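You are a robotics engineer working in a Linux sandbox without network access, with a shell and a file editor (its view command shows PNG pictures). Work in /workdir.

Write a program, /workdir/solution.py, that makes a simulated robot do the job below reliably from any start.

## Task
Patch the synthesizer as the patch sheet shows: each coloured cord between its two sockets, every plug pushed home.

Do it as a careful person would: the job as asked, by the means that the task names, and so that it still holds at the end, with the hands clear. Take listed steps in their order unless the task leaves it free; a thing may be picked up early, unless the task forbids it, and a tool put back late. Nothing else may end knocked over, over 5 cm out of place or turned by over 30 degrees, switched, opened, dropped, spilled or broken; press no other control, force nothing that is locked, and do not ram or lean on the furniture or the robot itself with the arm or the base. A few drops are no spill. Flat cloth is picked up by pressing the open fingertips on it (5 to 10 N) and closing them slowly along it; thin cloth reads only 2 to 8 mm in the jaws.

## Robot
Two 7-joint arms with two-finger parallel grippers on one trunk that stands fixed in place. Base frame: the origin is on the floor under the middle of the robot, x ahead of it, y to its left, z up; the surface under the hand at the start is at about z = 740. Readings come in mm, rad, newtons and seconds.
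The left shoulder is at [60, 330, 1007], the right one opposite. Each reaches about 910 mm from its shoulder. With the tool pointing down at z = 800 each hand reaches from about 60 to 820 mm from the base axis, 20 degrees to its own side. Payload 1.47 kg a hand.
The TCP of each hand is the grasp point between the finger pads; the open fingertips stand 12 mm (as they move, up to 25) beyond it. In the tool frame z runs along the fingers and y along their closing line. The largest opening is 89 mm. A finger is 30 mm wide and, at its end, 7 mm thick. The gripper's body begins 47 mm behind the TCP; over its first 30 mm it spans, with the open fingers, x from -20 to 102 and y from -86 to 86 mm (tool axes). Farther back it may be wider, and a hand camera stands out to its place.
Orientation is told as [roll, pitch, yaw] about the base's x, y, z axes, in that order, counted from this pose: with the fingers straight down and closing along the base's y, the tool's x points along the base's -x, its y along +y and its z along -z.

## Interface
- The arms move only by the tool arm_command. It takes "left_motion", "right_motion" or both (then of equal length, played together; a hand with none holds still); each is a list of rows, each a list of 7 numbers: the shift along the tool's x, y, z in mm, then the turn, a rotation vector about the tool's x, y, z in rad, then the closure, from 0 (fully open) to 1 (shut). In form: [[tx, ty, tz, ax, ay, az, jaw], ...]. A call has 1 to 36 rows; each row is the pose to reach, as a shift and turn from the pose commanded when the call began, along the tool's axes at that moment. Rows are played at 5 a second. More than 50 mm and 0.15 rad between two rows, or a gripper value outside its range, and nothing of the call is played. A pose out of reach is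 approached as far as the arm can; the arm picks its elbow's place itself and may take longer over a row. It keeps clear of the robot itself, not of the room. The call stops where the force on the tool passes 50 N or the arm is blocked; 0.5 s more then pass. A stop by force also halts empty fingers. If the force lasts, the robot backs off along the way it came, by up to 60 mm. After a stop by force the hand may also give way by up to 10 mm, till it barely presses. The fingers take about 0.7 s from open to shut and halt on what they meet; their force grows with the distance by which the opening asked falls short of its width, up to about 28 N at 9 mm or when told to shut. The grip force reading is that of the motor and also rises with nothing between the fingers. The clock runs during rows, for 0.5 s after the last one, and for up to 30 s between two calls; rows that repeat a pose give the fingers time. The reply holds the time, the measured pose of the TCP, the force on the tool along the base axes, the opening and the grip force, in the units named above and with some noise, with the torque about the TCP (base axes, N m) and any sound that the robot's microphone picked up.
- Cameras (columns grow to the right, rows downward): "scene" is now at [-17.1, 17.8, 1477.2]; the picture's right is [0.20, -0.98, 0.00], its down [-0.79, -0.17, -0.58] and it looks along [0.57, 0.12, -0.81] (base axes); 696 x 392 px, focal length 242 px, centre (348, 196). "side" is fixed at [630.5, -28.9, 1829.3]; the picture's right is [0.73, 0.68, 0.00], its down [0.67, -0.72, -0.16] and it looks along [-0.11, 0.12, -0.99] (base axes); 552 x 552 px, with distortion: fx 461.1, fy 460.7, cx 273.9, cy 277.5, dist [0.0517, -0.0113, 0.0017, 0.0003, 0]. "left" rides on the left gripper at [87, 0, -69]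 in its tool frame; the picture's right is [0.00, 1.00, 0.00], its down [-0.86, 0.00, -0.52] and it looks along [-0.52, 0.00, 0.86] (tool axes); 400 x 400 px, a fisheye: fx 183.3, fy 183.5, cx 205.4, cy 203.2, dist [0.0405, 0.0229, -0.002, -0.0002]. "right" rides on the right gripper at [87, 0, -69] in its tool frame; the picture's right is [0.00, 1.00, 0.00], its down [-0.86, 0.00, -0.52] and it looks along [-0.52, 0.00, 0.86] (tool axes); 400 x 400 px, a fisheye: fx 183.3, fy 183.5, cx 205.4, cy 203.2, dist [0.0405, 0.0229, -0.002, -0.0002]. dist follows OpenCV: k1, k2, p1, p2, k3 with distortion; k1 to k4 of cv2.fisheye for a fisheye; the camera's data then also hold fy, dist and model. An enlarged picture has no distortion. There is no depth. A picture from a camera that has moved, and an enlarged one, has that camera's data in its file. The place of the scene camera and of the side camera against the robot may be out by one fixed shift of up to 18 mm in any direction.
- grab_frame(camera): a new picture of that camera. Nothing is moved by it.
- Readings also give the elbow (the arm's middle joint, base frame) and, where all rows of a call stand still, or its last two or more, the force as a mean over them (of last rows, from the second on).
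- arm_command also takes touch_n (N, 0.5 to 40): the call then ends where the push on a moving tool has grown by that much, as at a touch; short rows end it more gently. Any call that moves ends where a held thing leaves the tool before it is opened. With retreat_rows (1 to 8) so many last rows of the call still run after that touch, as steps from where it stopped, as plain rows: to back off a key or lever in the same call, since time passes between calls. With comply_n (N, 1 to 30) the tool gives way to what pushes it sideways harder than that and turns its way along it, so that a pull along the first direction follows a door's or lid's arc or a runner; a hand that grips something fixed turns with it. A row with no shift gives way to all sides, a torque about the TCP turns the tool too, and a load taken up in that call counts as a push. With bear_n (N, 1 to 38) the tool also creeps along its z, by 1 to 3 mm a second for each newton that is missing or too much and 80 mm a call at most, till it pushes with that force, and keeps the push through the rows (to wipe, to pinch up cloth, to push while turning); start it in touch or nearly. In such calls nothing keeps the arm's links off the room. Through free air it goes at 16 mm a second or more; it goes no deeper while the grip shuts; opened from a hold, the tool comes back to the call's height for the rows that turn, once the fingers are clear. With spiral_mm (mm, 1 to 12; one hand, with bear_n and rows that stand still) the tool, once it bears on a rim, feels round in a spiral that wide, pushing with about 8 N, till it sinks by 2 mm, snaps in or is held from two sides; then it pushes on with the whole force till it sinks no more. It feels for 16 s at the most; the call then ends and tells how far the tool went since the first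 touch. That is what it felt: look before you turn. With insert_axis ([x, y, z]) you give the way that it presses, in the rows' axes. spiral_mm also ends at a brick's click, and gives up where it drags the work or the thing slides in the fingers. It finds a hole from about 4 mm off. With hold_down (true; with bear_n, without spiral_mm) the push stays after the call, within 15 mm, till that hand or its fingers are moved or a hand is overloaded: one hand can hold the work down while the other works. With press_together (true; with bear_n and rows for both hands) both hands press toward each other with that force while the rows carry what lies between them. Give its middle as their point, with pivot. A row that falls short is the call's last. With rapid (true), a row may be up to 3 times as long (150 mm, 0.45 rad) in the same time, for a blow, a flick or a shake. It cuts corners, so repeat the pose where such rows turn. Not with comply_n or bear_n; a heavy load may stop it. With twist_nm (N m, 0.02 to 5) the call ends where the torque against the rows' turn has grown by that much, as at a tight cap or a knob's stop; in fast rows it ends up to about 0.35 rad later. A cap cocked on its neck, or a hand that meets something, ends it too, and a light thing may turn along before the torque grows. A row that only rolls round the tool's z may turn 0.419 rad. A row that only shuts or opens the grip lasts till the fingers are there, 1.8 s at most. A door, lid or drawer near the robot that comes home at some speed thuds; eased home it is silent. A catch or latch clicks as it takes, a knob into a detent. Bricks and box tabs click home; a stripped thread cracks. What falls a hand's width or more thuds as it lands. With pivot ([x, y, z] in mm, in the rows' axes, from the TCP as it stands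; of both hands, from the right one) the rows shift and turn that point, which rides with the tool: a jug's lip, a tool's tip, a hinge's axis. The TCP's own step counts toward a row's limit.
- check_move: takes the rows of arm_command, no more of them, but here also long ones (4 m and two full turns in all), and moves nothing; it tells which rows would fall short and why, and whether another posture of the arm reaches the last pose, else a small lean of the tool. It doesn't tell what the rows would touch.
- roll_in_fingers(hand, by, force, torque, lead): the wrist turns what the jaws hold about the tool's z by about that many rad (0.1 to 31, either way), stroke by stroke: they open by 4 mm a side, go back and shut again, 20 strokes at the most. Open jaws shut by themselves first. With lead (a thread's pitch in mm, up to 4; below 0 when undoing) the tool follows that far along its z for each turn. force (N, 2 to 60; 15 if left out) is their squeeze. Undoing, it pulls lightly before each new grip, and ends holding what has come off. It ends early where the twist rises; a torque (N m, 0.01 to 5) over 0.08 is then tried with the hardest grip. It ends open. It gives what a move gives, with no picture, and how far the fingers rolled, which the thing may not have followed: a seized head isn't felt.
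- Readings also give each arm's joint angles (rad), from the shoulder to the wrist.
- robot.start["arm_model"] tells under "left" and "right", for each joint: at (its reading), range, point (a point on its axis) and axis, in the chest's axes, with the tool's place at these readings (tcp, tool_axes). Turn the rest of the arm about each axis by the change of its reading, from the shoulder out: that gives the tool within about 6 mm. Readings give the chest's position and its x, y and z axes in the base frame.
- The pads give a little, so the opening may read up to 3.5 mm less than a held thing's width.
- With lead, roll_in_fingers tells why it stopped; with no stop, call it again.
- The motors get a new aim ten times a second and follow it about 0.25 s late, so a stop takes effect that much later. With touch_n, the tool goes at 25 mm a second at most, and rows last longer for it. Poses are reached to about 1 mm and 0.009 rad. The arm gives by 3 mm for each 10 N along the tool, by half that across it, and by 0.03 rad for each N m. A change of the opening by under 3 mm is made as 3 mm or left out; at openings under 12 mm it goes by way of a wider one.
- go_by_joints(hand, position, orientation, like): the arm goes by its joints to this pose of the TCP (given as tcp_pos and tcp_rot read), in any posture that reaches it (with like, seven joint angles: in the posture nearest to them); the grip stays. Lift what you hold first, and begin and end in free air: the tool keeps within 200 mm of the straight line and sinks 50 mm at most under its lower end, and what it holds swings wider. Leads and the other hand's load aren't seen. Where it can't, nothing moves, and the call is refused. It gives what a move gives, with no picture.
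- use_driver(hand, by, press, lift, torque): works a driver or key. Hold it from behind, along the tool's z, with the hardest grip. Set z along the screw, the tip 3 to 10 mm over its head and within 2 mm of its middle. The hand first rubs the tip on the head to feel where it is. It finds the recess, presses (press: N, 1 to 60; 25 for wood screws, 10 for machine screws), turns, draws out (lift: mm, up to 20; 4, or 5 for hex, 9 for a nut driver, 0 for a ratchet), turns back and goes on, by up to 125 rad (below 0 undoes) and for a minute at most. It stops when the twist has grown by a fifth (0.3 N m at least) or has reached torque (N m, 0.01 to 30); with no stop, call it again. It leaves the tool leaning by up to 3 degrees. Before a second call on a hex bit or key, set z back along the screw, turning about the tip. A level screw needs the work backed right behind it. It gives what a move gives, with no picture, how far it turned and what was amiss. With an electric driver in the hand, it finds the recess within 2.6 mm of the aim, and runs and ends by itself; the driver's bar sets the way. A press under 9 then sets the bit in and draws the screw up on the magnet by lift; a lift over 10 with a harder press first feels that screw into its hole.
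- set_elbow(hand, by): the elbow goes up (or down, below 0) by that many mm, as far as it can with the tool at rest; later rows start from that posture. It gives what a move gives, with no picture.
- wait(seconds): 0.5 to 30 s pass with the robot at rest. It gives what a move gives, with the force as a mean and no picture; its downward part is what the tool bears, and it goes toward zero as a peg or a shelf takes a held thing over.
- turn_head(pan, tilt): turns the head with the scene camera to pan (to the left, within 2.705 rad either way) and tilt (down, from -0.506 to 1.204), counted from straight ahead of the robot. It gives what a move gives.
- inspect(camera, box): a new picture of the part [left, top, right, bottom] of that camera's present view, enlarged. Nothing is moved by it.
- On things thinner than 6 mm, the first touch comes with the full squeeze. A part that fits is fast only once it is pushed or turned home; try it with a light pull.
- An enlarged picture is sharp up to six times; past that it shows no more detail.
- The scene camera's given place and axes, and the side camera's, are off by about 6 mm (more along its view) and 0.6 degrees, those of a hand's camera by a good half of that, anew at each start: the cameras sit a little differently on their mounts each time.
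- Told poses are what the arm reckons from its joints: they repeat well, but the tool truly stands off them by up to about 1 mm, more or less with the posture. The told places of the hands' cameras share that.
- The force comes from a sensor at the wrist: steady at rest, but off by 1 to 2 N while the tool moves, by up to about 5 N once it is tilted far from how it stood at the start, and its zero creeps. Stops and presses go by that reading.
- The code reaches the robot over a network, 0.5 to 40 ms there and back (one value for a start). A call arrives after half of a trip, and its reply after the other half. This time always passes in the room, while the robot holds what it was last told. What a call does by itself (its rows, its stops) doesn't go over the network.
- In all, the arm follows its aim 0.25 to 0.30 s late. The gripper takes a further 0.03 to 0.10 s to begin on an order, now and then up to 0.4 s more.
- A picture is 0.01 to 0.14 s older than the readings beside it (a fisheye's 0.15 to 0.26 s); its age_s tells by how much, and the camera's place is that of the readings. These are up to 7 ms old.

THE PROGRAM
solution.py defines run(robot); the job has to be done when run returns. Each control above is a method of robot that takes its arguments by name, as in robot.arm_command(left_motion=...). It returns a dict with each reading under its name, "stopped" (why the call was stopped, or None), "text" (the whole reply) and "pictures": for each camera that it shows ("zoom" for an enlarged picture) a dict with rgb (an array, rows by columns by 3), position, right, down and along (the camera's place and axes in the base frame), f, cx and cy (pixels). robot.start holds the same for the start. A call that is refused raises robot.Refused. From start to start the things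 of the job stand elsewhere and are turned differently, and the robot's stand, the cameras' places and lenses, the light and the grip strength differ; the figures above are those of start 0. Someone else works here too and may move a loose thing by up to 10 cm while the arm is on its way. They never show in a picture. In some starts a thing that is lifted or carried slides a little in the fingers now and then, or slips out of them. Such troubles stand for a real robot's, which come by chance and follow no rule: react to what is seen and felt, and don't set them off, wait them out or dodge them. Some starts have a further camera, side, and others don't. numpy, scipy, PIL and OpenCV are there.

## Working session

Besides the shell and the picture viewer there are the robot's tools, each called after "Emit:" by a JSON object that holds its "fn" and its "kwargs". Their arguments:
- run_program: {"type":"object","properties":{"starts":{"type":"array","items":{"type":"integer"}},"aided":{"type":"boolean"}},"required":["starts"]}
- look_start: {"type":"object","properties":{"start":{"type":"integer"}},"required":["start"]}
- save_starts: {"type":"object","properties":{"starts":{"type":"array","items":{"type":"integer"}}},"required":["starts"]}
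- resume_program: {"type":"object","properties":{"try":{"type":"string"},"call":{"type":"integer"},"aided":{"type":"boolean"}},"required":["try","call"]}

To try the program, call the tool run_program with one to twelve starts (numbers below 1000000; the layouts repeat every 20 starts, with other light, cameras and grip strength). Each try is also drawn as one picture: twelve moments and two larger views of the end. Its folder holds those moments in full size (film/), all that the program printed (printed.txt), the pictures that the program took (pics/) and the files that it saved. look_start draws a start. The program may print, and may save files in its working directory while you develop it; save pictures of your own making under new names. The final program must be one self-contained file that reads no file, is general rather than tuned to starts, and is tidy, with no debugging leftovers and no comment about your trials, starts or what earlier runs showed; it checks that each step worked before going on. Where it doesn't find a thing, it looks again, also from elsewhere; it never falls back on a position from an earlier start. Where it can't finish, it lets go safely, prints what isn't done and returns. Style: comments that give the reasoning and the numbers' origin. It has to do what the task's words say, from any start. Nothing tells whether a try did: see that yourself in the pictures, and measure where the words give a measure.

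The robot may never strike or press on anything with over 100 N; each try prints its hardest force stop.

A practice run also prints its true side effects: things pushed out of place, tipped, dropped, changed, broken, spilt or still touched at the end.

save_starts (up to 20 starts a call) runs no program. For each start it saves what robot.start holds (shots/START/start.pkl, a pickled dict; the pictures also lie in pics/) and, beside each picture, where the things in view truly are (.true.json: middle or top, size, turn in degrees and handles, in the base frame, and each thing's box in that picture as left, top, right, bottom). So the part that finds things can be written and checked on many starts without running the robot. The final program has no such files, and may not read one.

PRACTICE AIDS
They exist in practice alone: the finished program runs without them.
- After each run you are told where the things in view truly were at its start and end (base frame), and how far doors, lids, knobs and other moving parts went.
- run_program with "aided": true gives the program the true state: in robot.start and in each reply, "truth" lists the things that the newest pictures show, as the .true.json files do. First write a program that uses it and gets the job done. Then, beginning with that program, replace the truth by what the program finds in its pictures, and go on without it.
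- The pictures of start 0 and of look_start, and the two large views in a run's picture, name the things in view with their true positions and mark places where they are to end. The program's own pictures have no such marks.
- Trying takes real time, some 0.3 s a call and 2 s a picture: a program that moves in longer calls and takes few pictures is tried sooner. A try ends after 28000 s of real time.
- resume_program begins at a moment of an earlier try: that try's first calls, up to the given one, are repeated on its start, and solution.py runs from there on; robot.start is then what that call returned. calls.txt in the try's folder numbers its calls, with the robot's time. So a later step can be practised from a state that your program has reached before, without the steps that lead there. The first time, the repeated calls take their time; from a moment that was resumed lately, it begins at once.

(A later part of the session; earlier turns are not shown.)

```bash
cd /workdir && cat src/70_task.py
```

```text
# ---------------------------------------------------------------------------------------------------- the job

class Patcher:
    """Looks, plans and plugs, one plug at a time, each time from what is seen anew."""

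    def __init__(self, robot):
        self.body = Body(robot)
        self.room = self.planner = self.face = None
        self.patch = {}
        self.failures = collections.Counter()  # colour: its failed steps since one of its plugs last went home
        self.misses = []  # the places where a pinch has failed
        self.holds = {}   # socket: the plan by which its plug was put in
        self.load = None  # the hand that holds a plug, its colour and its pose in the tool's axes

    def log(self, *words):  # DBG
        log(self.body, *words)  # DBG
    def truth(self, colour, near):  # DBG
        things = [t for t in self.body.reading.get("truth") or [] if t["name"] == colour + " patch plug"]  # DBG
        t = min(things, key=lambda t: np.linalg.norm(t["centre"] - near), default=None)  # DBG
        return t and ("TRUE-est", np.round(t["centre"] - near, 1).tolist(), t["yaw"], t["tilt"])  # DBG

    # ------------------------------------------------------------------------------------------------ looking

    def park(self, hand):
        body, goal = self.body, parking(self.body.arms[hand], hand)
        if np.abs(body.joints(hand) - goal).max() > 0.3:
            body.swing(hand, goal)

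    def survey(self):
        """Find the synthesizer, calibrate the cameras on its sockets, and read the sheet."""
        body = self.body
        for hand in HANDS:
            self.park(hand)
        for pan, (x, y, half) in itertools.product((0.0, 0.4, -0.4), ((620, -40, 220), (560, 0, 380))):
            body.turn_head(pan, 0.9)
            middle = np.array([x, y + 600 * pan, PANEL_Z])
            view = body.look("scene", corners(middle, half, 1.3 * half), 0)
            panel = find_panel(view, middle, half, 1.3 * half)
            if panel:
                break
        else:
            raise Trouble("the synthesizer was not found")
        view = body.look("scene", corners(panel.middle, 120, 170), 10)
        panel = find_panel(view, panel.middle, 110, 160) or panel
        self.face = print_map(view, face_grid(panel, 0, 2.0))
        sights = [("scene", view, rings_in(view, panel))]
        for hand in HANDS:
            sights += self.calibration_sights(hand, panel)
        panel, body.fix = fit_panel(sights, panel, {"scene": (12, 0.01), "left": (4, 0.006), "right": (4, 0.006)})
        self.log("panel", panel.middle, panel.yaw, [len(s[2]) for s in sights], {k: v.round(3).tolist() for k, v in body.fix.items()})  # DBG
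        table = find_table(body.look("scene", corners(np.array([700, 0, TABLE_Z]), 550, 1000), 0), panel)
        for behind, aside, half in ((260, 0, 330), (260, 0, 480), (260, 300, 330), (260, -300, 330), (450, 0, 400)):
            near = (panel.middle + behind * heading(0.0) + aside * heading(np.pi / 2)) * [1, 1, 0] + TABLE_Z * UP
            found = read_sheet(body.look("scene", [*corners(near, 60, half), near + [200, 0, 300]], 0), near)
            if found:
                break
        else:
            raise Trouble("the patch sheet could not be read")
        sheet, self.patch = found
        self.log("sheet", sheet.foot, sheet.yaw, behind, aside, half, self.patch)  # DBG
        self.room = Room(panel, sheet, table)
        self.planner = Planner(body.arms, self.room)

    def calibration_sights(self, hand, panel):
        """Two views of the sockets, with the hand turned by 2 rad between them: that tells its camera's offsets from
        the panel's. The hand leans outward for the reach and keeps its fingertips 120 mm over the panel."""
        body, arm = self.body, self.body.arms[hand]
        target = panel.socket(2, 2.5 - SIDE[hand])
        out = azimuth(target - arm.shoulder)
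        lean = np.interp(span(target - arm.shoulder), (500, 800), (0.15, 0.55))
        frames = turn(-lean * heading(out + np.pi / 2)) @ axes(-UP, heading(out + np.array([1.0, -1.0, 0.0])))
        poses = Pose(target, frames).shifted(-160 * UP)
        body.swing(hand, arm.posture(poses[0])[0])
        sights = []
        for i in range(3):
            body.glide(hand, poses[i], twist=0.3, settle=2)
            view = body.look(hand, panel.sockets(), 40)
            seen, match = track_panel(view, panel, self.face, 120, 0.3)
            rings = rings_in(view, seen) if match > 0.12 else {}
            if len(rings) >= 6:
                sights.append((hand, view, rings))
            if len(sights) == 2:
                break
        self.park(hand)
        return sights

    def locate_panel(self, name, view, reach):
        """Check that the synthesizer stands where it stood, and follow it if not."""
        room = self.room
        seen, match = track_panel(view, room.panel, self.face, reach, 0.4)
        moved = np.abs(seen.sockets() - room.panel.sockets()).max()
        self.log("track", name, match, moved)  # DBG
        if match > 0.12:
            rings = rings_in(view, seen)
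            if len(rings) >= 5:
                room.panel = fit_panel([(name, view, rings)], seen, {})[0]
            elif moved > 9:  # the tracking itself is good to 6 mm at the outer sockets
                room.panel = seen

    def scan(self, colours, tiles, camera="scene"):
        """The plugs of these colours that a camera sees on some tiles of the table."""
        room, found = self.room, []
        litter = {colour: [np.empty((0, 2))] for colour in colours}
        for x, y, half_x, half_y in tiles:
            grid = level_grid(np.array([x, y, TABLE_Z + BODY_R]), half_x, half_y)
            view = self.body.look(camera, corners(grid.mean((0, 1)), half_x, half_y), 30)
            coarse = grid[::4, ::4]
            clear = (inside(room.table, coarse) > 5) & ~room.panel.hides(view, coarse, 5) & ~room.sheet.hides(view, coarse, 15)
            allowed = np.kron(clear, np.ones((4, 4), bool))[:grid.shape[0], :grid.shape[1]]
            for colour in colours:
                found += plugs_in(view, colour, grid, allowed)
                litter[colour].append(coarse[clear & (view.sample(colour_map(view, colour), coarse) > 0.5)][:, :2])
        room.litter.update({colour: np.vstack(spots) for colour, spots in litter.items()})
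        plugs = []
        for plug in sorted(found, key=lambda p: -p.score):
            same = [other for other in plugs if other.colour == plug.colour]
            if len(same) < 2 and all(np.linalg.norm(other.at(-10) - plug.at(-10)) > 12 for other in same):
                plugs.append(plug)
        self.log("scan", " ".join("%s(%.0f,%.0f,%.0f|%.2f)" % (p.colour[0], *p.middle[:2], np.degrees(azimuth(p.axis)), p.score) for p in plugs))  # DBG
        return plugs

    def search(self, colours):
        """Look for plugs with the hands' cameras, which also see behind the case and under the parked arms."""
        body = self.body
        for hand, (ahead, aside) in itertools.product(HANDS, ((-200, 130), (-120, 450), (160, 420), (200, 130))):
            spot = self.room.panel.middle + [ahead, SIDE[hand] * aside, 0]
            inward = heading(azimuth(body.arms[hand].shoulder - spot))
            pose = self.planner.raised(hand, Pose(spot + 60 * inward, axes(-UP, inward)), 1020.0)
            self.park(OTHER[hand])
            body.swing(hand, body.arms[hand].posture(pose)[0])
            body.rest()
            plan = self.choose(self.scan(colours, [(*spot[:2], 170, 190)], hand))
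            if plan:
                self.park(OTHER[plan.picker])
                return plan
        return None

    def review(self):
        """Look at the synthesizer: follow it if it has moved, and strike off any plug that has left its socket."""
        room = self.room
        view = self.body.look("scene", corners(room.panel.middle, 170, 250), 0)
        self.locate_panel("scene", view, 120)
        self.log("standing", " ".join("%s%d%d:%.2f/%.1f/%.2f%s" % (c[0], *s, *standing(view, c, room.panel.socket(*s)), "R" * (ring_centre(view, room.panel.socket(*s)) is not None)) for s, c in room.plugged.items()))  # DBG

    # ------------------------------------------------------------------------------------------------ choosing

    def open_sockets(self, colour):
        return [socket for socket in self.patch[colour] if socket not in self.room.plugged]

    def fast_socket(self, colour):
        """The socket in which the cord already sits with one end, if any."""
        return next((socket for socket in self.patch[colour] if socket in self.room.plugged), None)

    def awkwardness(self, plug):
        """Cords on or beside a pin may get pinched with it, and what has failed may fail again."""
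        beside = plug.at([12, 25, 38])[:, None] + np.multiply.outer([-14, 0, 14], np.cross(plug.axis, UP))
        return (np.mean(worse(self.room.free(beside, plug.colour), 12, -8)) + 4 * self.failures[plug.colour]
                + 8 * sum(span(plug.middle - miss) < 20 for miss in self.misses)
                + worse(self.room.panel.outside(plug.at(PINCH)), 80, -40) + 10 * max(0, 0.75 - plug.score))

    def plan_for(self, plug, former=None):
        """The best way to bring this plug to a socket, or else nearer to that; None if there is none. A picker that
        is already there by a former plan stays as it is, unless that is much worse."""
        room, planner = self.room, self.planner
        fast, sockets = self.fast_socket(plug.colour), self.open_sockets(plug.colour)
        planner.whim = 3.0 * min(self.failures[plug.colour], 3)
        picks = [pick for hand in HANDS if planner.reach(hand, plug.at(PINCH)) < 800
                 for pick in planner.picks(hand, plug, bool(fast))]
        for pick in picks:
            pick.cost += 8 * bool(former and (pick.picker, pick.facing) != (former.picker, former.facing))
        options = []
        for socket, pick in itertools.product(sockets, picks):
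            if fast:
                way, cost = azimuth(room.panel.socket(*fast) - room.panel.socket(*socket)), 0
            else:
                way, cost = planner.landing(socket, next(s for s in sockets if s != socket), plug.colour)
            reach = planner.reach(OTHER[pick.picker], room.panel.socket(*socket))
            if reach < 800:
                options.append((pick.cost + cost + worse(reach, 660, 850), cost, pick, socket, way))
        plans = []
        for _, cost, pick, socket, way in sorted(options, key=lambda option: option[0]):
            plan = planner.transfer(pick, plug, socket, room.anchor(fast) if fast else None, way)
            if plan:
                plan.cost += cost
                plans.append(plan)
                if plan.cost < 8 + planner.whim:
                    return plan
        if min((plan.cost for plan in plans), default=NO_WAY) > 15 + planner.whim:
            way = planner.landing(fast, sockets[0], plug.colour)[0] if fast else None
            for pick in picks:
                path, cost = planner.laying(pick.picker, pick.lift[-1], pick.lifted, pinched(pick.grasp, plug, 0.0),
                                            plug.colour, fast, way)
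                if cost < NO_WAY:
                    plans.append(Plan(**{**vars(pick), "cost": pick.cost + cost + 15 + planner.whim}, plug=plug,
                                      socket=None, roll=0.0, lay=path))
        return min(plans, key=lambda plan: plan.cost, default=None)

    def choose(self, plugs):
        """The plan for the plug that had best come next, or None. Those come first that lie in front of the case,
        where plugs are laid down, those for its back rows, and those whose fellow has room to lie."""
        room, planner = self.room, self.planner

        def rank(plug):
            offset, sockets = plug.middle - room.panel.middle, self.patch[plug.colour]
            in_front = offset @ room.panel.back < CASE[0] and abs(offset @ room.panel.left) < CASE[2] + 70
            landing = min(planner.landing(*pair, plug.colour)[1] for pair in itertools.permutations(sockets))
            return self.awkwardness(plug) - 3 * in_front + max(row for row, _ in sockets) + landing

        planner.whim, plans = 0.0, []
        for plug in sorted(plugs, key=rank):
            plan = self.plan_for(plug)
            if plan:
                plan.cost += self.awkwardness(plug)
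                plans.append(plan)
            if len(plans) == 3 or (plan and plan.cost < 12):
                break
        return min(plans, key=lambda plan: plan.cost, default=None)

    # ------------------------------------------------------------------------------------------------ handling

    def examine(self, plan):
        """The plan's plug as the picker's camera sees it from two sides."""
        body, hand, plug = self.body, plan.picker, plan.plug
        if body.pose(hand).stride(plan.grasp, 150, 0.6) > 1:
            body.swing(hand, plan.above)
        views = []
        for pose in viewpoints(plan.grasp, plan.facing):
            body.move(hand, pose, opening=PIN_OPENING, settle=2)
            views.append(body.look(hand, plug.at([TAIL - 20, TIP]), 35))
        grid = level_grid(plug.at(-10), 40, 40)
        near = [seen for view in views for seen in plugs_in(view, plug.colour, grid, True)]
        if not near:
            raise Trouble(f"the {plug.colour} plug is no longer where it lay")
        plug = min(near, key=lambda seen: np.linalg.norm(seen.at(-10) - plug.at(-10)) - 20 * cord_side(views[0], seen))
        across = unit(np.cross(UP, plug.axis))
        plug = fit_plug(views, plug, [2 * plug.axis, 2 * across, 5 * UP], [0.06 * across, 0.2 * UP])
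        self.log("examine", plug.middle, plug.axis, plug.score, "moved", plug.middle - plan.plug.middle, self.truth(plug.colour, plug.middle))  # DBG
        if plug.score < 0.55:
            raise Trouble(f"the {plug.colour} plug is not seen clearly")
        return plug

    def close_in(self, plan):
        """Bring the picker over the plug, and plan anew from what it sees there."""
        for _ in range(3):
            self.log("PLAN", plan.plug.colour, plan.socket, plan.picker, "c%.1f f%d" % (plan.cost, plan.facing))  # DBG
            former, plan = plan, self.plan_for(self.examine(plan), plan)
            if not plan:
                raise Trouble(f"the {former.plug.colour} plug lies where no hand can take it")
            if plan.picker != former.picker:
                self.let_go(former.picker)
            elif plan.grasp.stride(former.grasp, 25, 0.6) < 1:
                self.log("plan", plan.socket, "c%.1f" % plan.cost, plan.grasp.z, *((plan.meeting.place, np.degrees(azimuth(plan.meeting.z)), plan.roll, plan.lean, np.degrees(wrap(plan.yaw)), plan.height) if plan.socket else ()))  # DBG
                return plan
        raise Trouble(f"the {plan.plug.colour} plug is seen differently each time")

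    def holding(self, radius):
        """Check by the jaws' width that they hold the plug's part of that radius; the pads give by up to 1 mm."""
        hand, colour, _ = self.load
        width = self.body.width(hand)
        if not 2 * radius - 1.5 < width < 2 * radius + 1:
            raise Trouble(f"the {hand} hand holds {width:.1f} mm, not the {colour} plug's {2 * radius:.1f}")

    def pick(self, plan):
        """Pinch the plug's pin. The fingers feel for the table, since the arm knows its height only to 1 mm."""
        body, hand, plug = self.body, plan.picker, plan.plug
        body.move(hand, plan.grasp.shifted(-20 * UP), step=20, settle=1)
        stopped = body.glide(hand, plan.grasp + -2 * UP, step=4, touch_n=3)
        self.log("down", stopped, body.pose(hand).place - plan.grasp.place, body.force(hand))  # DBG
        if body.pose(hand).stride(plan.grasp, 4, 0.05) > 1:
            raise Trouble(f"the fingers met something beside the {plug.colour} plug")
        width = body.grip(hand, 0)
        self.log("pinch", width, body.force(hand))  # DBG
        self.load = hand, plug.colour, pinched(body.pose(hand), plug, plan.roll)
        try:
            self.holding(PIN_R)
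        except Trouble:
            self.let_go(hand)
            raise

    def hand_over(self, plan):
        """Offer the plug, and take it by the body with the other hand."""
        body, (picker, colour, held) = self.body, self.load
        setter = OTHER[picker]
        body.move(picker, *plan.lift, plan.meeting @ held.inverse(), step=30)
        self.log("offered", body.width(picker), body.force(picker), body.joints(picker))  # DBG
        self.holding(PIN_R)
        body.swing(setter, plan.wait)
        pose = body.pose(picker) @ held
        body.move(setter, *approach(pose, plan.lean)[:2], opening=40, step=25, settle=2)
        view = body.look(setter, pose.point(np.outer([TAIL, TIP], UP)), 22)
        # The picker's jaws leave the plug free only in their own plane, which this camera faces.
        free = np.cross(body.pose(picker).y, pose.z)
        seen = fit_plug([view], Plug(colour, pose.place, pose.z), [3 * free, 4 * pose.z], [0.1 * free])
        self.log("offer seen", (seen.middle - pose.place) @ pose.axes, seen.axis @ pose.axes, seen.score, self.truth(colour, seen.middle))  # DBG
        if seen.score < 0.45:
            raise Trouble(f"the {colour} plug is not seen in the {picker} hand")
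        pose = Pose(seen.middle, axes(seen.axis, pose.x))
        body.move(setter, *approach(pose, plan.lean)[2:], step=12, settle=1)
        width = body.grip(setter, 0)
        self.log("grip", width, body.force(setter), body.force(picker))  # DBG
        if not 2 * BODY_R - 1.5 < width < 2 * BODY_R + 1:
            raise Trouble(f"the fingers closed to {width:.1f} mm, which is not the {colour} plug's body")
        held = body.pose(setter).inverse() @ pose
        self.load = setter, colour, Pose(held.place * [1, 0, 1], axes(held.z * [1, 0, 1], held.x * [1, 0, 1]))
        body.grip(picker, BODY_OPENING)
        body.move(picker, *withdrawal(body.pose(picker)))
        self.park(picker)

    def depth(self):
        """How far the held plug's tip is under the panel's face."""
        hand, _, held = self.load
        return PANEL_Z - (self.body.pose(hand) @ held).point(TIP * UP)[2]

    def nudge(self, down, zero):
        """A short step along the socket that also gives way to the side force, which counts from zero. An arm that
        pushes bends outward with half that force, and the wedged pin then needs 30 N instead of 10. The arm gives by
        about 0.7 mm for each newton; half of that keeps the correction from swinging."""
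        body, hand = self.body, self.load[0]
        aside = 0.35 * (body.force(hand) - zero) * [1, 1, 0]
        body.glide(hand, body.pose(hand) + (aside - down * UP), step=5, settle=2)
        self.log("  nudge", down, self.depth(), body.force(hand) - zero)  # DBG

    def press(self, zero):
        """Press the held plug down till it snaps home; False if it sticks. On the rim 8 N let its round tip slide
        in from 3 mm off; in the socket it gets up to 24 N, beyond which it would slide in the jaws."""
        body, hand = self.body, self.load[0]
        stalls = 0
        while stalls < 5 and self.depth() < 40:
            before, push = self.depth(), (body.force(hand) - zero)[2]
            self.nudge(np.clip(0.5 * ((8 if before < 8 else 24) - push), 0, 4), zero)
            if "snap" in body.reading["text"]:
                return True
            stalls = stalls + 1 if self.depth() < before + 0.4 else 0
        return False

    def draw(self, depth, zero):
        """Draw the held plug back to that depth."""
        for _ in range(20):
            if self.depth() <= depth:
                return
            self.nudge(-4, zero)
        raise Trouble(f"the {self.load[1]} plug does not come out")

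    def insert(self, plan):
        """Carry the plug to its socket, feel it into the hole and push it home."""
        body, room, (hand, colour, held) = self.body, self.room, self.load

        def over(place, height):
            return upright(place, height, plan.yaw) @ held.inverse()

        body.move(hand, plan.via @ held.inverse(), step=30)
        body.move(hand, over(room.panel.socket(*plan.socket), plan.height), step=20, settle=2)
        self.log("hover", body.width(hand), body.force(hand), body.joints(hand))  # DBG
        self.holding(BODY_R)
        self.locate_panel(hand, body.look(hand, room.panel.socket(*plan.socket), 90), 120)
        place = room.panel.socket(*plan.socket)
        body.move(hand, over(place, plan.height), over(place, 16), step=15, settle=2)
        view = body.look(hand, [place, place + 50 * UP], 16)
        ring = ring_centre(view, place, 7)
        self.log("ring", ring if ring is None else (view.on_plane(ring, place) - place) @ body.pose(hand).axes)  # DBG
        if ring is not None:
            place = view.on_plane(ring, place)
        # The jaws centre the plug along y, so most of the error that is left lies along x.
        clear = 7
        for x, y in ((0, 0), (-3.5, 0), (3.5, 0), (0, 3), (0, -3), (-7, 0), (7, 0)):
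            aim = place + x * heading(plan.yaw) + y * heading(plan.yaw + np.pi / 2)
            body.move(hand, over(aim, clear), step=6, settle=2)
            if not x and not y: self.log("aligned", body.force(hand), self.truth(colour, (body.pose(hand) @ held).place))  # DBG
            zero = body.force(hand)
            stopped = body.glide(hand, over(aim, -10), step=2, touch_n=3)
            self.log("feel", x, y, stopped, self.depth(), body.force(hand))  # DBG
            if self.press(zero):
                self.nudge(-0.4 * (body.force(hand) - zero)[2], zero)
                self.log("in", self.depth(), body.force(hand), self.truth(colour, place + 5 * UP))  # DBG
                room.plugged[plan.socket], self.holds[plan.socket] = colour, plan
                self.let_go(hand)
                return
            stuck = self.depth()
            clear = 3 - min(stuck, 0 if stuck > 12 else 12)
            self.draw(-clear, zero)
            if stuck > 12:
                break
        body.move(hand, over(place, 60), step=15)
        raise Trouble(f"the {colour} plug did not go home")

    def unplug(self, socket):
        """Take a cord out again whose free plug cannot be got at, and lay it out on the table."""
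        body, room, plan = self.body, self.room, self.holds[socket]
        hand, colour, held = OTHER[plan.picker], room.plugged[socket], grip_pose(plan.lean).inverse()

        def over(height):
            return upright(room.panel.socket(*socket), height, plan.yaw) @ held.inverse()

        body.swing(hand, body.arms[hand].posture(self.planner.raised(hand, over(90), 960.0))[0])
        body.move(hand, over(60), opening=40, settle=2)
        self.locate_panel(hand, body.look(hand, room.panel.socket(*socket), 90), 120)
        body.move(hand, over(25), step=15)
        body.grip(hand, BODY_OPENING)
        body.move(hand, over(BODY_FRONT - TIP), step=5, settle=2, touch_n=10)
        zero = body.force(hand)
        width = body.grip(hand, 0)
        self.log("regrip", width, body.force(hand))  # DBG
        if width < 2 * BODY_R - 1.5:
            raise Trouble(f"the fingers missed the standing {colour} plug")
        self.load = hand, colour, held
        del room.plugged[socket]
        self.draw(-3, zero)
        body.move(hand, over(60), self.planner.raised(hand, over(60), DANGLE_Z - 40), step=20)
        self.put_down()

    def lay(self, *path):
        """Lay the held plug down at the end of the path. A cord that is fast may come taut before that."""
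        body, (hand, colour, _) = self.body, self.load
        if self.fast_socket(colour):
            stopped = body.glide(hand, *path[:-1], step=10, touch_n=8)
        else:
            stopped = body.glide(hand, *path[:-1], step=30)
        if not stopped:
            body.glide(hand, path[-1], step=5, touch_n=4)
        self.let_go(hand)

    def put_down(self):
        """Lay the held plug where it can be picked up again."""
        body, (hand, colour, held) = self.body, self.load
        fast = self.fast_socket(colour)
        way = self.planner.landing(fast, self.open_sockets(colour)[0], colour)[0] if fast else None
        self.lay(*self.planner.laying(hand, body.pose(hand), body.joints(hand), held, colour, fast, way)[0])

    def let_go(self, hand):
        """Open, go straight off whatever the hand is at, then up and away."""
        body = self.body
        if self.load and self.load[0] == hand:
            self.load = None
        if body.opening[hand] < PIN_OPENING:
            body.grip(hand, BODY_OPENING)
        if np.abs(body.joints(hand) - parking(body.arms[hand], hand)).max() > 0.3:
            clear = body.pose(hand).shifted(-60 * UP)
            body.glide(hand, clear, self.planner.raised(hand, clear, max(1000.0, clear.place[2])), step=30)
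            self.park(hand)

    def recover(self):
        """After a trouble: the empty hands go away, and a plug that is still held is laid on the table."""
        body = self.body
        if self.load and body.width(self.load[0]) < 3:
            self.load = None
        for _ in range(3):
            try:
                for hand in sorted(HANDS, key=lambda hand: body.pose(hand).z[2]):
                    if not self.load or hand != self.load[0]:
                        self.let_go(hand)
                if self.load:
                    self.put_down()
                return
            except Trouble as trouble:
                print("While clearing the hands:", trouble)

    def step(self, colours):
        """Bring one plug to its socket, or nearer to that. A cord that is begun is finished first."""
        room = self.room
        begun = next((colour for colour in colours if self.fast_socket(colour)), None)
        if begun:
            x, y, _ = room.panel.socket(*self.fast_socket(begun))
            plan = self.failures[begun] < 3 and self.choose(self.scan([begun], [(x - 90, y, 200, 280)]))
            if not plan:
                self.failures[begun] += 1
                self.log("UNPLUG", begun)  # DBG
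                self.unplug(self.fast_socket(begun))
                return
        else:
            x, y, _ = room.panel.middle
            tiles = [(x + dx, y + dy, 170, 250) for dx in (-170, 130) for dy in (-460, 0, 460) if dx < 0 or dy]
            plan = self.choose(self.scan(colours, tiles)) or self.search(colours)
            if not plan:
                self.failures.update(3 * colours)
                raise Trouble("no plug was seen within reach")
        colour = plan.plug.colour
        self.failures[colour] += 1
        self.misses.append(plan.plug.middle)
        plan = self.close_in(plan)
        self.pick(plan)
        if plan.socket:
            self.hand_over(plan)
            self.insert(plan)
            self.failures[colour] = 0
        else:
            self.lay(*plan.lift, *plan.lay)
        self.misses.pop()

    def work(self):
        if not self.room:  # DBG
            self.survey()
        for _ in range(MOST_STEPS):
            self.keep()  # DBG
            self.review()
            colours = [colour for colour in self.patch if self.open_sockets(colour) and self.failures[colour] < 7]
            if not colours:
                break
            try:
                self.step(colours)
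            except Trouble as trouble:
                print("Trying again:", trouble)
                self.log("TROUBLE", str(trouble))  # DBG
                self.body.look("scene", self.room.panel.middle + -100 * heading(0.0), 400)  # DBG
                self.recover()
        self.body.look("scene", corners(self.room.panel.middle, 150, 200), 20)  # DBG
        print("open:", {c: self.open_sockets(c) for c in self.patch if self.open_sockets(c)})  # DBG


MOST_STEPS = 30
PIN_OPENING, BODY_OPENING = 20.0, 26.0


def run(robot):
    try:
        Patcher(robot).work()
    except Trouble as trouble:
        print("Not done:", trouble)
```

```bash
cd /workdir && cat src/10_view.py src/20_panel.py src/30_plugs.py; cat dev/dbg.py dev/res.py dev/l.sh dev/t19.py
```

```text
# ---------------------------------------------------------------------------------------------------- pictures

class View:
    """An enlarged (pinhole) picture, with the camera's place and its axes: right, down and along as columns."""

    def __init__(self, picture, place, camera_axes):
        self.picture, self.place, self.axes = picture, place, camera_axes
        self.rgb = np.asarray(picture["rgb"], np.float32)
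        self.f = float(picture["f"])
        self.centre = np.array([picture["cx"], picture["cy"]], float)
        self.maps = {}

    def fixed(self, fix):
        """The same picture with the camera shifted and turned in its own axes."""
        other = copy.copy(self)
        other.place, other.axes = self.place + self.axes @ fix[:3], self.axes @ turn(fix[3:])
        return other

    def project(self, points):
        local = (np.asarray(points, float) - self.place) @ self.axes
        return self.centre + self.f * local[..., :2] / np.maximum(local[..., 2:], 1e-3)

    def ray(self, pixels):
        flat = (np.asarray(pixels, float) - self.centre) / self.f
        return unit(np.concatenate([flat, np.ones_like(flat[..., :1])], -1) @ self.axes.T)

    def on_plane(self, pixels, point, normal=UP):
        rays = self.ray(pixels)
        return self.place + rays * (np.dot(point - self.place, normal) / (rays @ normal))[..., None]

    def pixel_size(self, point):
        return float(np.dot(point - self.place, self.axes[:, 2])) / self.f

    def sees(self, points, margin=0):
        uv = self.project(points)
        return ((uv >= margin) & (uv <= np.array(self.rgb.shape[1::-1]) - 1 - margin)).all(-1)

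    def sample(self, image, points):
        """Values of a map of this picture's size where the points (rows by columns by 3) show; 0 outside it."""
        uv = np.clip(self.project(points), -9, 9999).astype(np.float32)
        return cv2.remap(image, uv[..., 0], uv[..., 1], cv2.INTER_LINEAR)

    def grey(self):
        return self.rgb.mean(2)


def level_grid(middle, half_x, half_y, step=1.0, yaw=0.0):
    """Points of a level patch; its rows run along the heading yaw and its columns to the left of that."""
    x, y = np.meshgrid(np.arange(-half_x, half_x + step / 2, step), np.arange(-half_y, half_y + step / 2, step),
                       indexing="ij")
    return middle + x[..., None] * heading(yaw) + y[..., None] * heading(yaw + np.pi / 2)


def corners(middle, half_x, half_y):
    return middle + np.column_stack(choices((-half_x, half_x), (-half_y, half_y), (0,)))


def blur(image, sigma):
    return cv2.GaussianBlur(image, (0, 0), sigma)


def annulus(inner, outer):
    """A kernel that takes the mean between two radii."""
    n = int(np.ceil(outer))
    r = np.hypot(*np.mgrid[-n:n + 1, -n:n + 1])
    kernel = np.clip(outer + 0.5 - r, 0, 1) * np.clip(r - inner + 0.5, 0, 1)
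    return (kernel / kernel.sum()).astype(np.float32)


# ---------------------------------------------------------------------------------------------------- synthesizer

class Panel:
    """Where the synthesizer stands: the middle of its sockets, and the heading from its front to its back."""

    def __init__(self, middle, yaw):
        self.middle, self.yaw = np.array(middle, float), float(yaw)
        self.back, self.left = heading(yaw), heading(yaw + np.pi / 2)

    def socket(self, row, col):
        return self.middle + (1 - row) * ROW_PITCH * self.back + (2.5 - col) * COL_PITCH * self.left

    def sockets(self):
        return np.array([self.socket(*s) for s in SOCKETS])

    def outside(self, points):
        """Level distance from the case; below 0 over it."""
        offset = np.asarray(points) - self.middle
        x, y = offset @ self.back, offset @ self.left
        dx, dy = np.maximum(CASE[0] - x, x - CASE[1]), np.abs(y) - CASE[2]
        return np.hypot(np.maximum(dx, 0), np.maximum(dy, 0)) + np.minimum(np.maximum(dx, dy), 0)

    def hides(self, view, points, margin):
        """Whether the case, grown by margin, stands between the camera and these points of the table."""
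        pixels = view.project(points)
        heights = np.linspace(TABLE_Z, PANEL_Z + margin, 4)
        return np.any([self.outside(view.on_plane(pixels, z * UP)) < margin for z in heights], 0)


def ring_map(view, grid):
    """How much each point of a 1 mm grid looks like a socket's middle (0.35 for a clear one, 0 for none): an even
    ring, 0.75 darker in log brightness than the panel. Knobs are far darker and uneven. The glossy hole can mirror
    a lamp, so it is left out."""
    light = np.log(view.sample(view.grey(), grid) + 8)
    ring, square, around = (cv2.filter2D(image, -1, annulus(*radii)) for image, radii in
                            ((light, (4.8, 7.0)), (light ** 2, (4.8, 7.0)), (light, (9.4, 11))))
    uneven = np.sqrt(np.maximum(square - ring ** 2, 0))
    seen = cv2.erode(view.sees(grid).astype(np.uint8), np.ones((21, 21)), borderValue=1)
    return np.maximum(0.6 - np.abs(around - ring - 0.75) - 1.5 * uneven, 0) * seen


def find_panel(view, middle, half_x, half_y, least=14):
    """The best fit of the whole socket grid, or None when too few sockets show."""
    grid = level_grid(np.array([middle[0], middle[1], PANEL_Z]), half_x, half_y)
    rings = ring_map(view, grid)
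    # Wide peaks forgive the few mm by which an uncalibrated view is stretched.
    wide = np.pad(blur(cv2.dilate(rings, np.ones((5, 5))), 1.2), 130)
    rows, cols = rings.shape
    best = (0, None)
    for yaw in np.arange(-1.0, 1.0, 0.02):
        offsets = np.rint(Panel(np.zeros(3), yaw).sockets()[:, :2]).astype(int) + 130
        total = sum(wide[i:i + rows, j:j + cols] for i, j in offsets)
        if total.max() > best[0]:
            peak = np.unravel_index(total.argmax(), total.shape)
            count = sum(wide[i + peak[0], j + peak[1]] > 0.12 for i, j in offsets)
            best = (total.max(), Panel(grid[peak], yaw) if count >= least else None)
    return best[1]


def ring_centre(view, guess, reach=5):
    """The pixel of the socket's middle within reach of guess, from a circle through the outer edge of its ring.
    None unless over half of that edge is seen."""
    grid = level_grid(guess, reach + 13, reach + 13)
    near = ring_map(view, grid)[13:-13, 13:-13]
    if near.max() < 0.08:
        return None
    middle = grid[13:-13, 13:-13][np.unravel_index(near.argmax(), near.shape)]
    spokes = np.array([heading(a) for a in np.arange(48) * np.pi / 24])
    radii = np.arange(RING_R - 2.6, RING_R + 2.6, 0.1)
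    smooth = max(2.0, 6 * view.pixel_size(guess))
    for _ in range(2):
        profile = view.sample(view.grey(), middle + spokes[:, None] * radii[:, None])
        rise = ndimage.gaussian_filter1d(profile, smooth, axis=1, order=1, mode="nearest")
        edge = radii[rise.argmax(1)]
        good = rise.max(1) > 0.5 * np.median(rise.max(1))
        model = np.column_stack([spokes[:, :2], np.ones(len(spokes))])
        fit = np.array([0, 0, np.median(edge)])
        for limit in (1.5, 0.8, 0.4, 0.3):
            keep = good & (np.abs(edge - model @ fit) < limit)
            if keep.sum() < 8:
                return None
            fit = np.linalg.lstsq(model[keep], edge[keep], rcond=None)[0]
        middle = middle + [fit[0], fit[1], 0]
    return view.project(middle) if keep.sum() > 26 and abs(fit[2] - RING_R) < 0.9 else None


def rings_in(view, panel):
    """The sockets whose rings show clearly, each with its pixel."""
    found = {s: ring_centre(view, panel.socket(*s), 6) for s in SOCKETS}
    return {s: pixel for s, pixel in found.items() if pixel is not None}


def fit_panel(sights, panel, loose):
    """The panel's place that fits best the rings in some views, each given with its camera's name, and with it the
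    shift and turn of each camera in loose, which tells how many mm and rad that one may be off."""

    def unpack(x):
        return Panel([x[0], x[1], PANEL_Z], x[2]), dict(zip(loose, x[3:].reshape(-1, 6)))

    def misses(x):
        guess, fixes = unpack(x)
        parts = [fixes[name] / np.repeat(loose[name], 3) for name in loose]
        for name, view, rings in sights:
            seen = view.fixed(fixes.get(name, np.zeros(6))).on_plane(list(rings.values()), guess.middle)
            # A ring's middle is found to about a third of a pixel, and to 0.3 mm with the arm's own errors.
            parts.append((seen - [guess.socket(*s) for s in rings])[:, :2].ravel() / 0.3)
        return np.concatenate(parts)

    start = [*panel.middle[:2], panel.yaw, *np.zeros(6 * len(loose))]
    return unpack(optimize.least_squares(misses, start, loss="soft_l1", f_scale=2.0, x_scale="jac").x)


def print_map(view, grid):
    """The panel's dark print as seen from above, whatever the light."""
    step = np.linalg.norm(grid[0, 1] - grid[0, 0])
    light = np.log(view.sample(blur(view.grey(), 0.4 * step / view.pixel_size(grid.mean((0, 1))) + 0.3), grid) + 20)
    seen = cv2.erode(view.sees(grid).astype(np.uint8), np.ones((7, 7)))
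    return np.clip(blur(light, 1.2 / step) - blur(light, 6 / step), -0.3, 0.3) * seen


def face_grid(panel, margin, step):
    return level_grid(panel.middle + (CASE[0] + CASE[1]) / 2 * panel.back, (CASE[1] - CASE[0]) / 2 + margin,
                      CASE[2] + margin, step, panel.yaw)


def track_panel(view, panel, face, reach, swing):
    """Where the face, a print_map of the empty panel at 2 mm, is now: within reach mm and swing rad of panel.
    Labels and rim tell the columns apart even when plugs, cords and fingers cover half of it. Also gives the match."""
    best = (-1.0, panel)
    for yaw in panel.yaw + np.arange(-swing, swing + 0.01, 0.025):
        turned = Panel(panel.middle, yaw)
        match = cv2.matchTemplate(print_map(view, face_grid(turned, reach, 2.0)), face, cv2.TM_CCORR)
        i, j = np.unravel_index(match.argmax(), match.shape)
        if match[i, j] > best[0]:
            best = (match[i, j], Panel(panel.middle + (2 * i - reach) * turned.back + (2 * j - reach) * turned.left, yaw))
    return best[1], float(best[0] / np.sum(face ** 2))


# ---------------------------------------------------------------------------------------------------- plugs

# Hue in degrees after white balance, and how far it may stray: about half the way to the next colour.
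HUES = {"red": (3, 14), "orange": (30, 13), "yellow": (56, 16), "green": (132, 40), "blue": (215, 28),
        "purple": (271, 28)}
COLOURS = ("white", *HUES)


def balanced(view):
    """The picture without its colour cast: table, panel and sheet are grey, and fill most of it."""
    pixels = view.rgb[::4, ::4].reshape(-1, 3)
    top = pixels.max(1)
    grey = pixels[(pixels.min(1) > 0.68 * top) & (top > 40) & (top < 245)]
    cast = np.median(grey / grey.mean(1, keepdims=True), axis=0) if len(grey) > 100 else np.ones(3)
    rgb = (view.rgb / cast).astype(np.float32)
    return np.where(view.rgb > 250, rgb.max(2, keepdims=True), rgb)  # a channel that is cut off stays the top one


def colour_map(view, colour):
    """How much each pixel shows a cord of that colour, from 0 to 1."""
    if colour not in view.maps:
        hue, saturation, value = cv2.split(cv2.cvtColor(balanced(view), cv2.COLOR_RGB2HSV))
        if colour == "white":  # twice as bright as the table, which is the picture's middle grey
            middle = value[(value > 35) & (value < 170)]
            table = np.median(middle) if middle.size else 100.0
            share = np.clip((value / table - 1.3) / 0.5, 0, 1) * np.clip((0.3 - saturation) / 0.1, 0, 1)
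        else:  # cords have a saturation of 0.45 to 0.75
            stray = np.abs((hue - HUES[colour][0] + 180) % 360 - 180) / HUES[colour][1]
            share = np.clip((saturation * value / (value + 25) - 0.14) / 0.2, 0, 1) * np.clip(3.5 - 3 * stray, 0, 1)
        view.maps[colour] = share.astype(np.float32)
    return view.maps[colour]


class Plug:
    """A plug as seen: its middle, the way its tip points, and how well its outline fitted (1 at best)."""

    def __init__(self, colour, middle, axis, score=0.0):
        self.colour, self.middle, self.axis, self.score = colour, np.asarray(middle, float), unit(axis), score

    def at(self, along):
        return self.middle + np.multiply.outer(along, self.axis)


def outline_score(view, share, colour, middles, directions, slack):
    """For many poses at once: the colour slack mm inside the body's outline minus that slack mm outside it."""
    sight = unit(middles - view.place)
    cosine = np.sum(sight * directions, 1, keepdims=True)
    side = unit(np.cross(directions, sight) + 1e-9)
    bulge = np.cross(side, directions) * -np.sign(cosine)  # where the front rim sticks out farthest in the picture
    lengthwise = slack / np.sqrt(np.maximum(1 - cosine ** 2, 0.2))
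    inside, outside = [], []
    for along, sign in itertools.product(np.linspace(BODY_BACK + 3, BODY_FRONT - 3, 5), (1, -1)):
        inside.append(along * directions + sign * (BODY_R - slack) * side)
        outside.append(along * directions + sign * (BODY_R + slack) * side)
    # The strain relief hides the middle of the back rim; on the front one a bright pin would pass for white.
    front = (0.75, 0.85) if colour == "white" else (0.2, 0.5, 0.8)
    for end, way, places in ((BODY_FRONT, 1, front), (BODY_BACK, -1, (0.8,))):
        for aside, sign in itertools.product(places, (1, -1)):
            rim = end * directions + BODY_R * (sign * aside * side + way * np.sqrt(1 - aside ** 2) * bulge)
            inside.append(rim - way * lengthwise * directions)
            outside.append(rim + way * lengthwise * directions)
    step = view.sample(share, middles + np.array(inside)) - view.sample(share, middles + np.array(outside))
    return step.mean(0)


def fit_plug(views, plug, shifts, tilts, rounds=(3.0, 3.0, 2.2, 2.2, 1.5, 1.5, 1.2, 1.0, 1.0, 1.0)):
    """The pose near plug whose outline fits the views best. shifts and tilts are the ways, each as long as its
    uncertainty, in which its middle and its axis are free. A cloud of poses is narrowed down round by round."""
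    free = len(shifts) + len(tilts)
    random = np.random.default_rng(0)
    mean, spread = np.zeros(free), np.eye(free)
    body = plug.at((BODY_BACK + BODY_FRONT) / 2)

    def poses(cloud):
        directions = unit(plug.axis + cloud[:, len(shifts):] @ np.array(tilts))
        return body + cloud[:, :len(shifts)] @ np.array(shifts) - (BODY_BACK + BODY_FRONT) / 2 * directions, directions

    def scores(cloud, slack, soft):
        return np.mean([outline_score(v, blur(colour_map(v, plug.colour), soft / v.pixel_size(body)), plug.colour,
                                      *poses(cloud), slack) for v in views], 0)

    for slack in rounds:
        cloud = random.multivariate_normal(mean, spread, 300 * free)
        best = cloud[np.argsort(scores(cloud, slack, 0.7 * slack))[-15 * free:]]
        mean, spread = best.mean(0), 2 * np.cov(best.T) + 1e-6 * np.eye(free)
    middle, axis = poses(mean[None])
    return Plug(plug.colour, middle[0], axis[0], float(scores(mean[None], 1.8, 0.3)[0]))


def cord_side(view, plug):
    """Above 0 when the cord leaves the plug at the end that is taken for its back. A pin is neither coloured nor,
    where it mirrors something white, does it go on beyond its 30 mm."""
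    share = colour_map(view, plug.colour)
    side = unit(np.cross(plug.axis, plug.middle - view.place))
    reach = np.arange(24, 64, 3.0)
    fan = np.linspace(-1, 1, 31)[:, None] * (reach - 18) * 0.6
    body = plug.at((BODY_BACK + BODY_FRONT) / 2)
    back, front = (view.sample(share, body + way * reach[:, None] * plug.axis + fan[..., None] * side).max(0).mean()
                   for way in (-1, 1))
    return float(back - front)


def plugs_in(view, colour, grid, allowed):
    """The plugs that lie level at the allowed points of a 1 mm grid, the clearest first."""
    share = colour_map(view, colour)
    # A cord alone fills half of a 12 mm disc, a plug all of it; what also fills a wide ring is something bigger.
    thick, around = (cv2.filter2D(view.sample(share, grid), -1, annulus(*radii)) for radii in ((-1, 6), (10, 16)))
    thick *= allowed & (around < 0.55)
    soft = blur(share, 1.5 / view.pixel_size(grid[0, 0]))
    found = []
    while thick.max() > 0.72 and len(found) < 12:
        peak = grid[np.unravel_index(thick.argmax(), thick.shape)]
        near = np.linalg.norm(grid - peak, axis=2)
        spots = grid[(near < 14) & (thick > thick.max() - 0.12)][::3]
        ways = np.array([heading(a) for a in np.arange(36) * np.pi / 18])
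        directions = np.tile(ways, (len(spots), 1))
        middles = np.repeat(spots, len(ways), 0) - (BODY_BACK + BODY_FRONT) / 2 * directions
        best = outline_score(view, soft, colour, middles, directions, 2.5).argmax()
        plug = Plug(colour, middles[best], directions[best])
        if cord_side(view, plug) < 0:
            plug = Plug(colour, plug.at(BODY_BACK + BODY_FRONT), -plug.axis)
        plug = fit_plug([view], plug, 2 * np.eye(3)[:2], [0.1 * np.cross(UP, plug.axis)], (2.2, 1.5, 1.5, 1.2, 1.2))
        thick[(near < 6) | (distance_to_segment(grid, *plug.at([BODY_BACK - 5, BODY_FRONT])) < 10)] = 0
        found.append(plug)
    return sorted((p for p in found if p.score > 0.5 and cord_side(view, p) > 0.15), key=lambda p: -p.score)


def standing(view, colour, socket):
    """How much of a plug's colour shows where its body stands when it is home, how much higher than that its outline
    fits best, and how well."""
    home = Plug(colour, socket + BODY_FRONT * UP, -UP)
    side = unit(np.cross(UP, socket - view.place))
    share = view.sample(colour_map(view, colour), home.at(np.arange(-20, 2, 3.0))[:, None] + np.outer([-4, 0, 4], side))
    seen = fit_plug([view], home, [4 * UP, side], [1e-3 * side], (2.2, 1.5, 1.5, 1.2))
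    return float(share.mean()), float(seen.middle[2] - home.middle[2]), seen.score




# ---- development only: state snapshots so that a try can be resumed at any step
import pickle, os
class Counted:
    def __init__(self, robot, n):
        self.r, self.n, self.start, self.Refused = robot, n, robot.start, robot.Refused
    def __getattr__(self, name):
        def call(**k):
            self.n += 1
            return getattr(self.r, name)(**k)
        return call
def _keep(self):
    robot, self.body.robot = self.body.robot, None
    reading, self.body.reading = self.body.reading, None
    pickle.dump(self, open("state_%d.pkl" % robot.n, "wb"))
    self.body.robot, self.body.reading = robot, reading
    self.log("---- call", robot.n)
Patcher.keep = _keep
class _Unpickler(pickle.Unpickler):
    def find_class(self, module, name):
        return globals()[name] if name in ("Patcher", "Body", "Arm", "Pose", "Room", "Panel", "Sheet", "Planner", "Plug") else super().find_class(module, name)
class _Pickler(pickle.Pickler):
    pass
def restore(robot, path):
    p = _Unpickler(open(path, "rb")).load()
    p.body.robot, p.body.reading = Counted(robot, int(path.split("_")[-1][:-4])), robot.start
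    return p
import sys, types
_m = sys.modules.setdefault("patchsol", types.ModuleType("patchsol"))
for _c in (Patcher, Body, Arm, Pose, Room, Panel, Sheet, Planner, Plug):
    _c.__module__ = "patchsol"; setattr(_m, _c.__name__, _c)
RESUME = None
def run(robot):
    p = restore(robot, RESUME) if RESUME else Patcher(Counted(robot, 0))
    try:
        p.work()
    except Trouble as trouble:
        print("Not done:", trouble)

def resumed(robot, n):
    import pickle
    first = robot.start
    class R:
        start = pickle.load(open('/workdir/shots/%d/start.pkl' % n,'rb'))
        def __getattr__(s, k): return getattr(robot, k)
    body = Body(R()); body.reading = first
    return body
#!/bin/bash
# l.sh RUN t0 t1 [grep -v pattern]: log lines between two times
awk -v a=$2 -v b=$3 '$1>=a && $1<=b' /workdir/runs/$1/log.txt | grep -v "${4:-sheet\|panel}" | sed -E "s/ +/ /g; s/\[ /[/g; s/ \]/]/g; s/'TRUE-est', //; s/stopped in row/stop/" | cut -c1-${5:-170}
from u import *; from lib import *; import time,sys,os
S0=start(0); arms={h:Arm(S0['arm_model'][h],np.array(S0['chest position'])) for h in HANDS}
PATCH=dict(white=[(0,0),(0,1)],red=[(1,1),(0,2)],yellow=[(2,1),(0,4)],blue=[(2,2),(0,3)],green=[(2,3),(0,5)],orange=[(1,4),(1,5)],purple=[(1,0),(1,3)])
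def room_of(s):
    if os.path.exists(f'room{s}.pkl'): return pickle.load(open(f'room{s}.pkl','rb'))
    Z=zooms(survey(s)); P=find_panel(told(Z[2]),[630,-50],220,330); r=read_sheet(told(Z[3]),np.array([830,-30,740.]))
    sh=r[0] if r else Sheet([900,-120,740],0.); T=find_table(told(sorted(glob.glob(survey(s)+'00[1-9]_scene.png'))[0]),P)
    R=Room(P,sh,T); pickle.dump(R,open(f'room{s}.pkl','wb')); return R
def plugs_of(s):
    o=[]
    for x in truth(s):
        if 'plug' in x['name']:
            a=heading(np.radians(x['yaw']-90.)); o.append(Plug(x['name'].split()[0],x['centre'],a if a[0]<0 else -a))
    return o
def show(p,P): return 'None' if p is None else '%s c%.1f f%d x%.1f '%(p.picker[0],p.cost,p.facing,p.grasp.z[2])+('H%s th%.0f r%.1f lean%.2f yaw%.0f'%(p.meeting.place.round(),np.degrees(azimuth(p.meeting.z)),p.roll,p.lean,np.degrees(wrap(p.yaw))) if p.socket else 'lay %s'%p.lay[-1].place.round())
if __name__=='__main__':
  for s in map(int,sys.argv[1:]):
    R=room_of(s); P=Planner(arms,R); print('L',s,PAN[s])
    for pl in plugs_of(s)[::2]:
        t=time.time(); a,b=PATCH[pl.colour]; way,c=P.landing(a,b,pl.colour); o=[]
        for h in HANDS:
            if P.reach(h,pl.middle)>800: continue
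            for pk in P.picks(h,pl,False):
                p=P.transfer(pk,pl,a,None,way) if P.reach(OTHER[h],R.panel.socket(*a))<800 else None
                o.append(p)
        o=[p for p in o if p]; best=min(o,key=lambda p:p.cost+20*(not p.socket)) if o else None
        p2=Plug(pl.colour,R.panel.socket(*a)*[1,1,0]+170*heading(way)+747*UP,heading(way)); R.plugged[a]=pl.colour; o=[]
        for h in HANDS:
            if P.reach(h,p2.middle)>800 or P.reach(OTHER[h],R.panel.socket(*b))>800: continue
            for pk in P.picks(h,p2,True): o.append(P.transfer(pk,p2,b,R.anchor(a),azimuth(R.panel.socket(*a)-R.panel.socket(*b))))
        o=[p for p in o if p]; b2=min(o,key=lambda p:p.cost) if o else None; R.plugged[b]=pl.colour
        print(' ',pl.colour[0],'way%.0f c%.1f |'%(np.degrees(way),c),show(best,P),'|',show(b2,P),'%.0fs'%(time.time()-t),flush=True)
```

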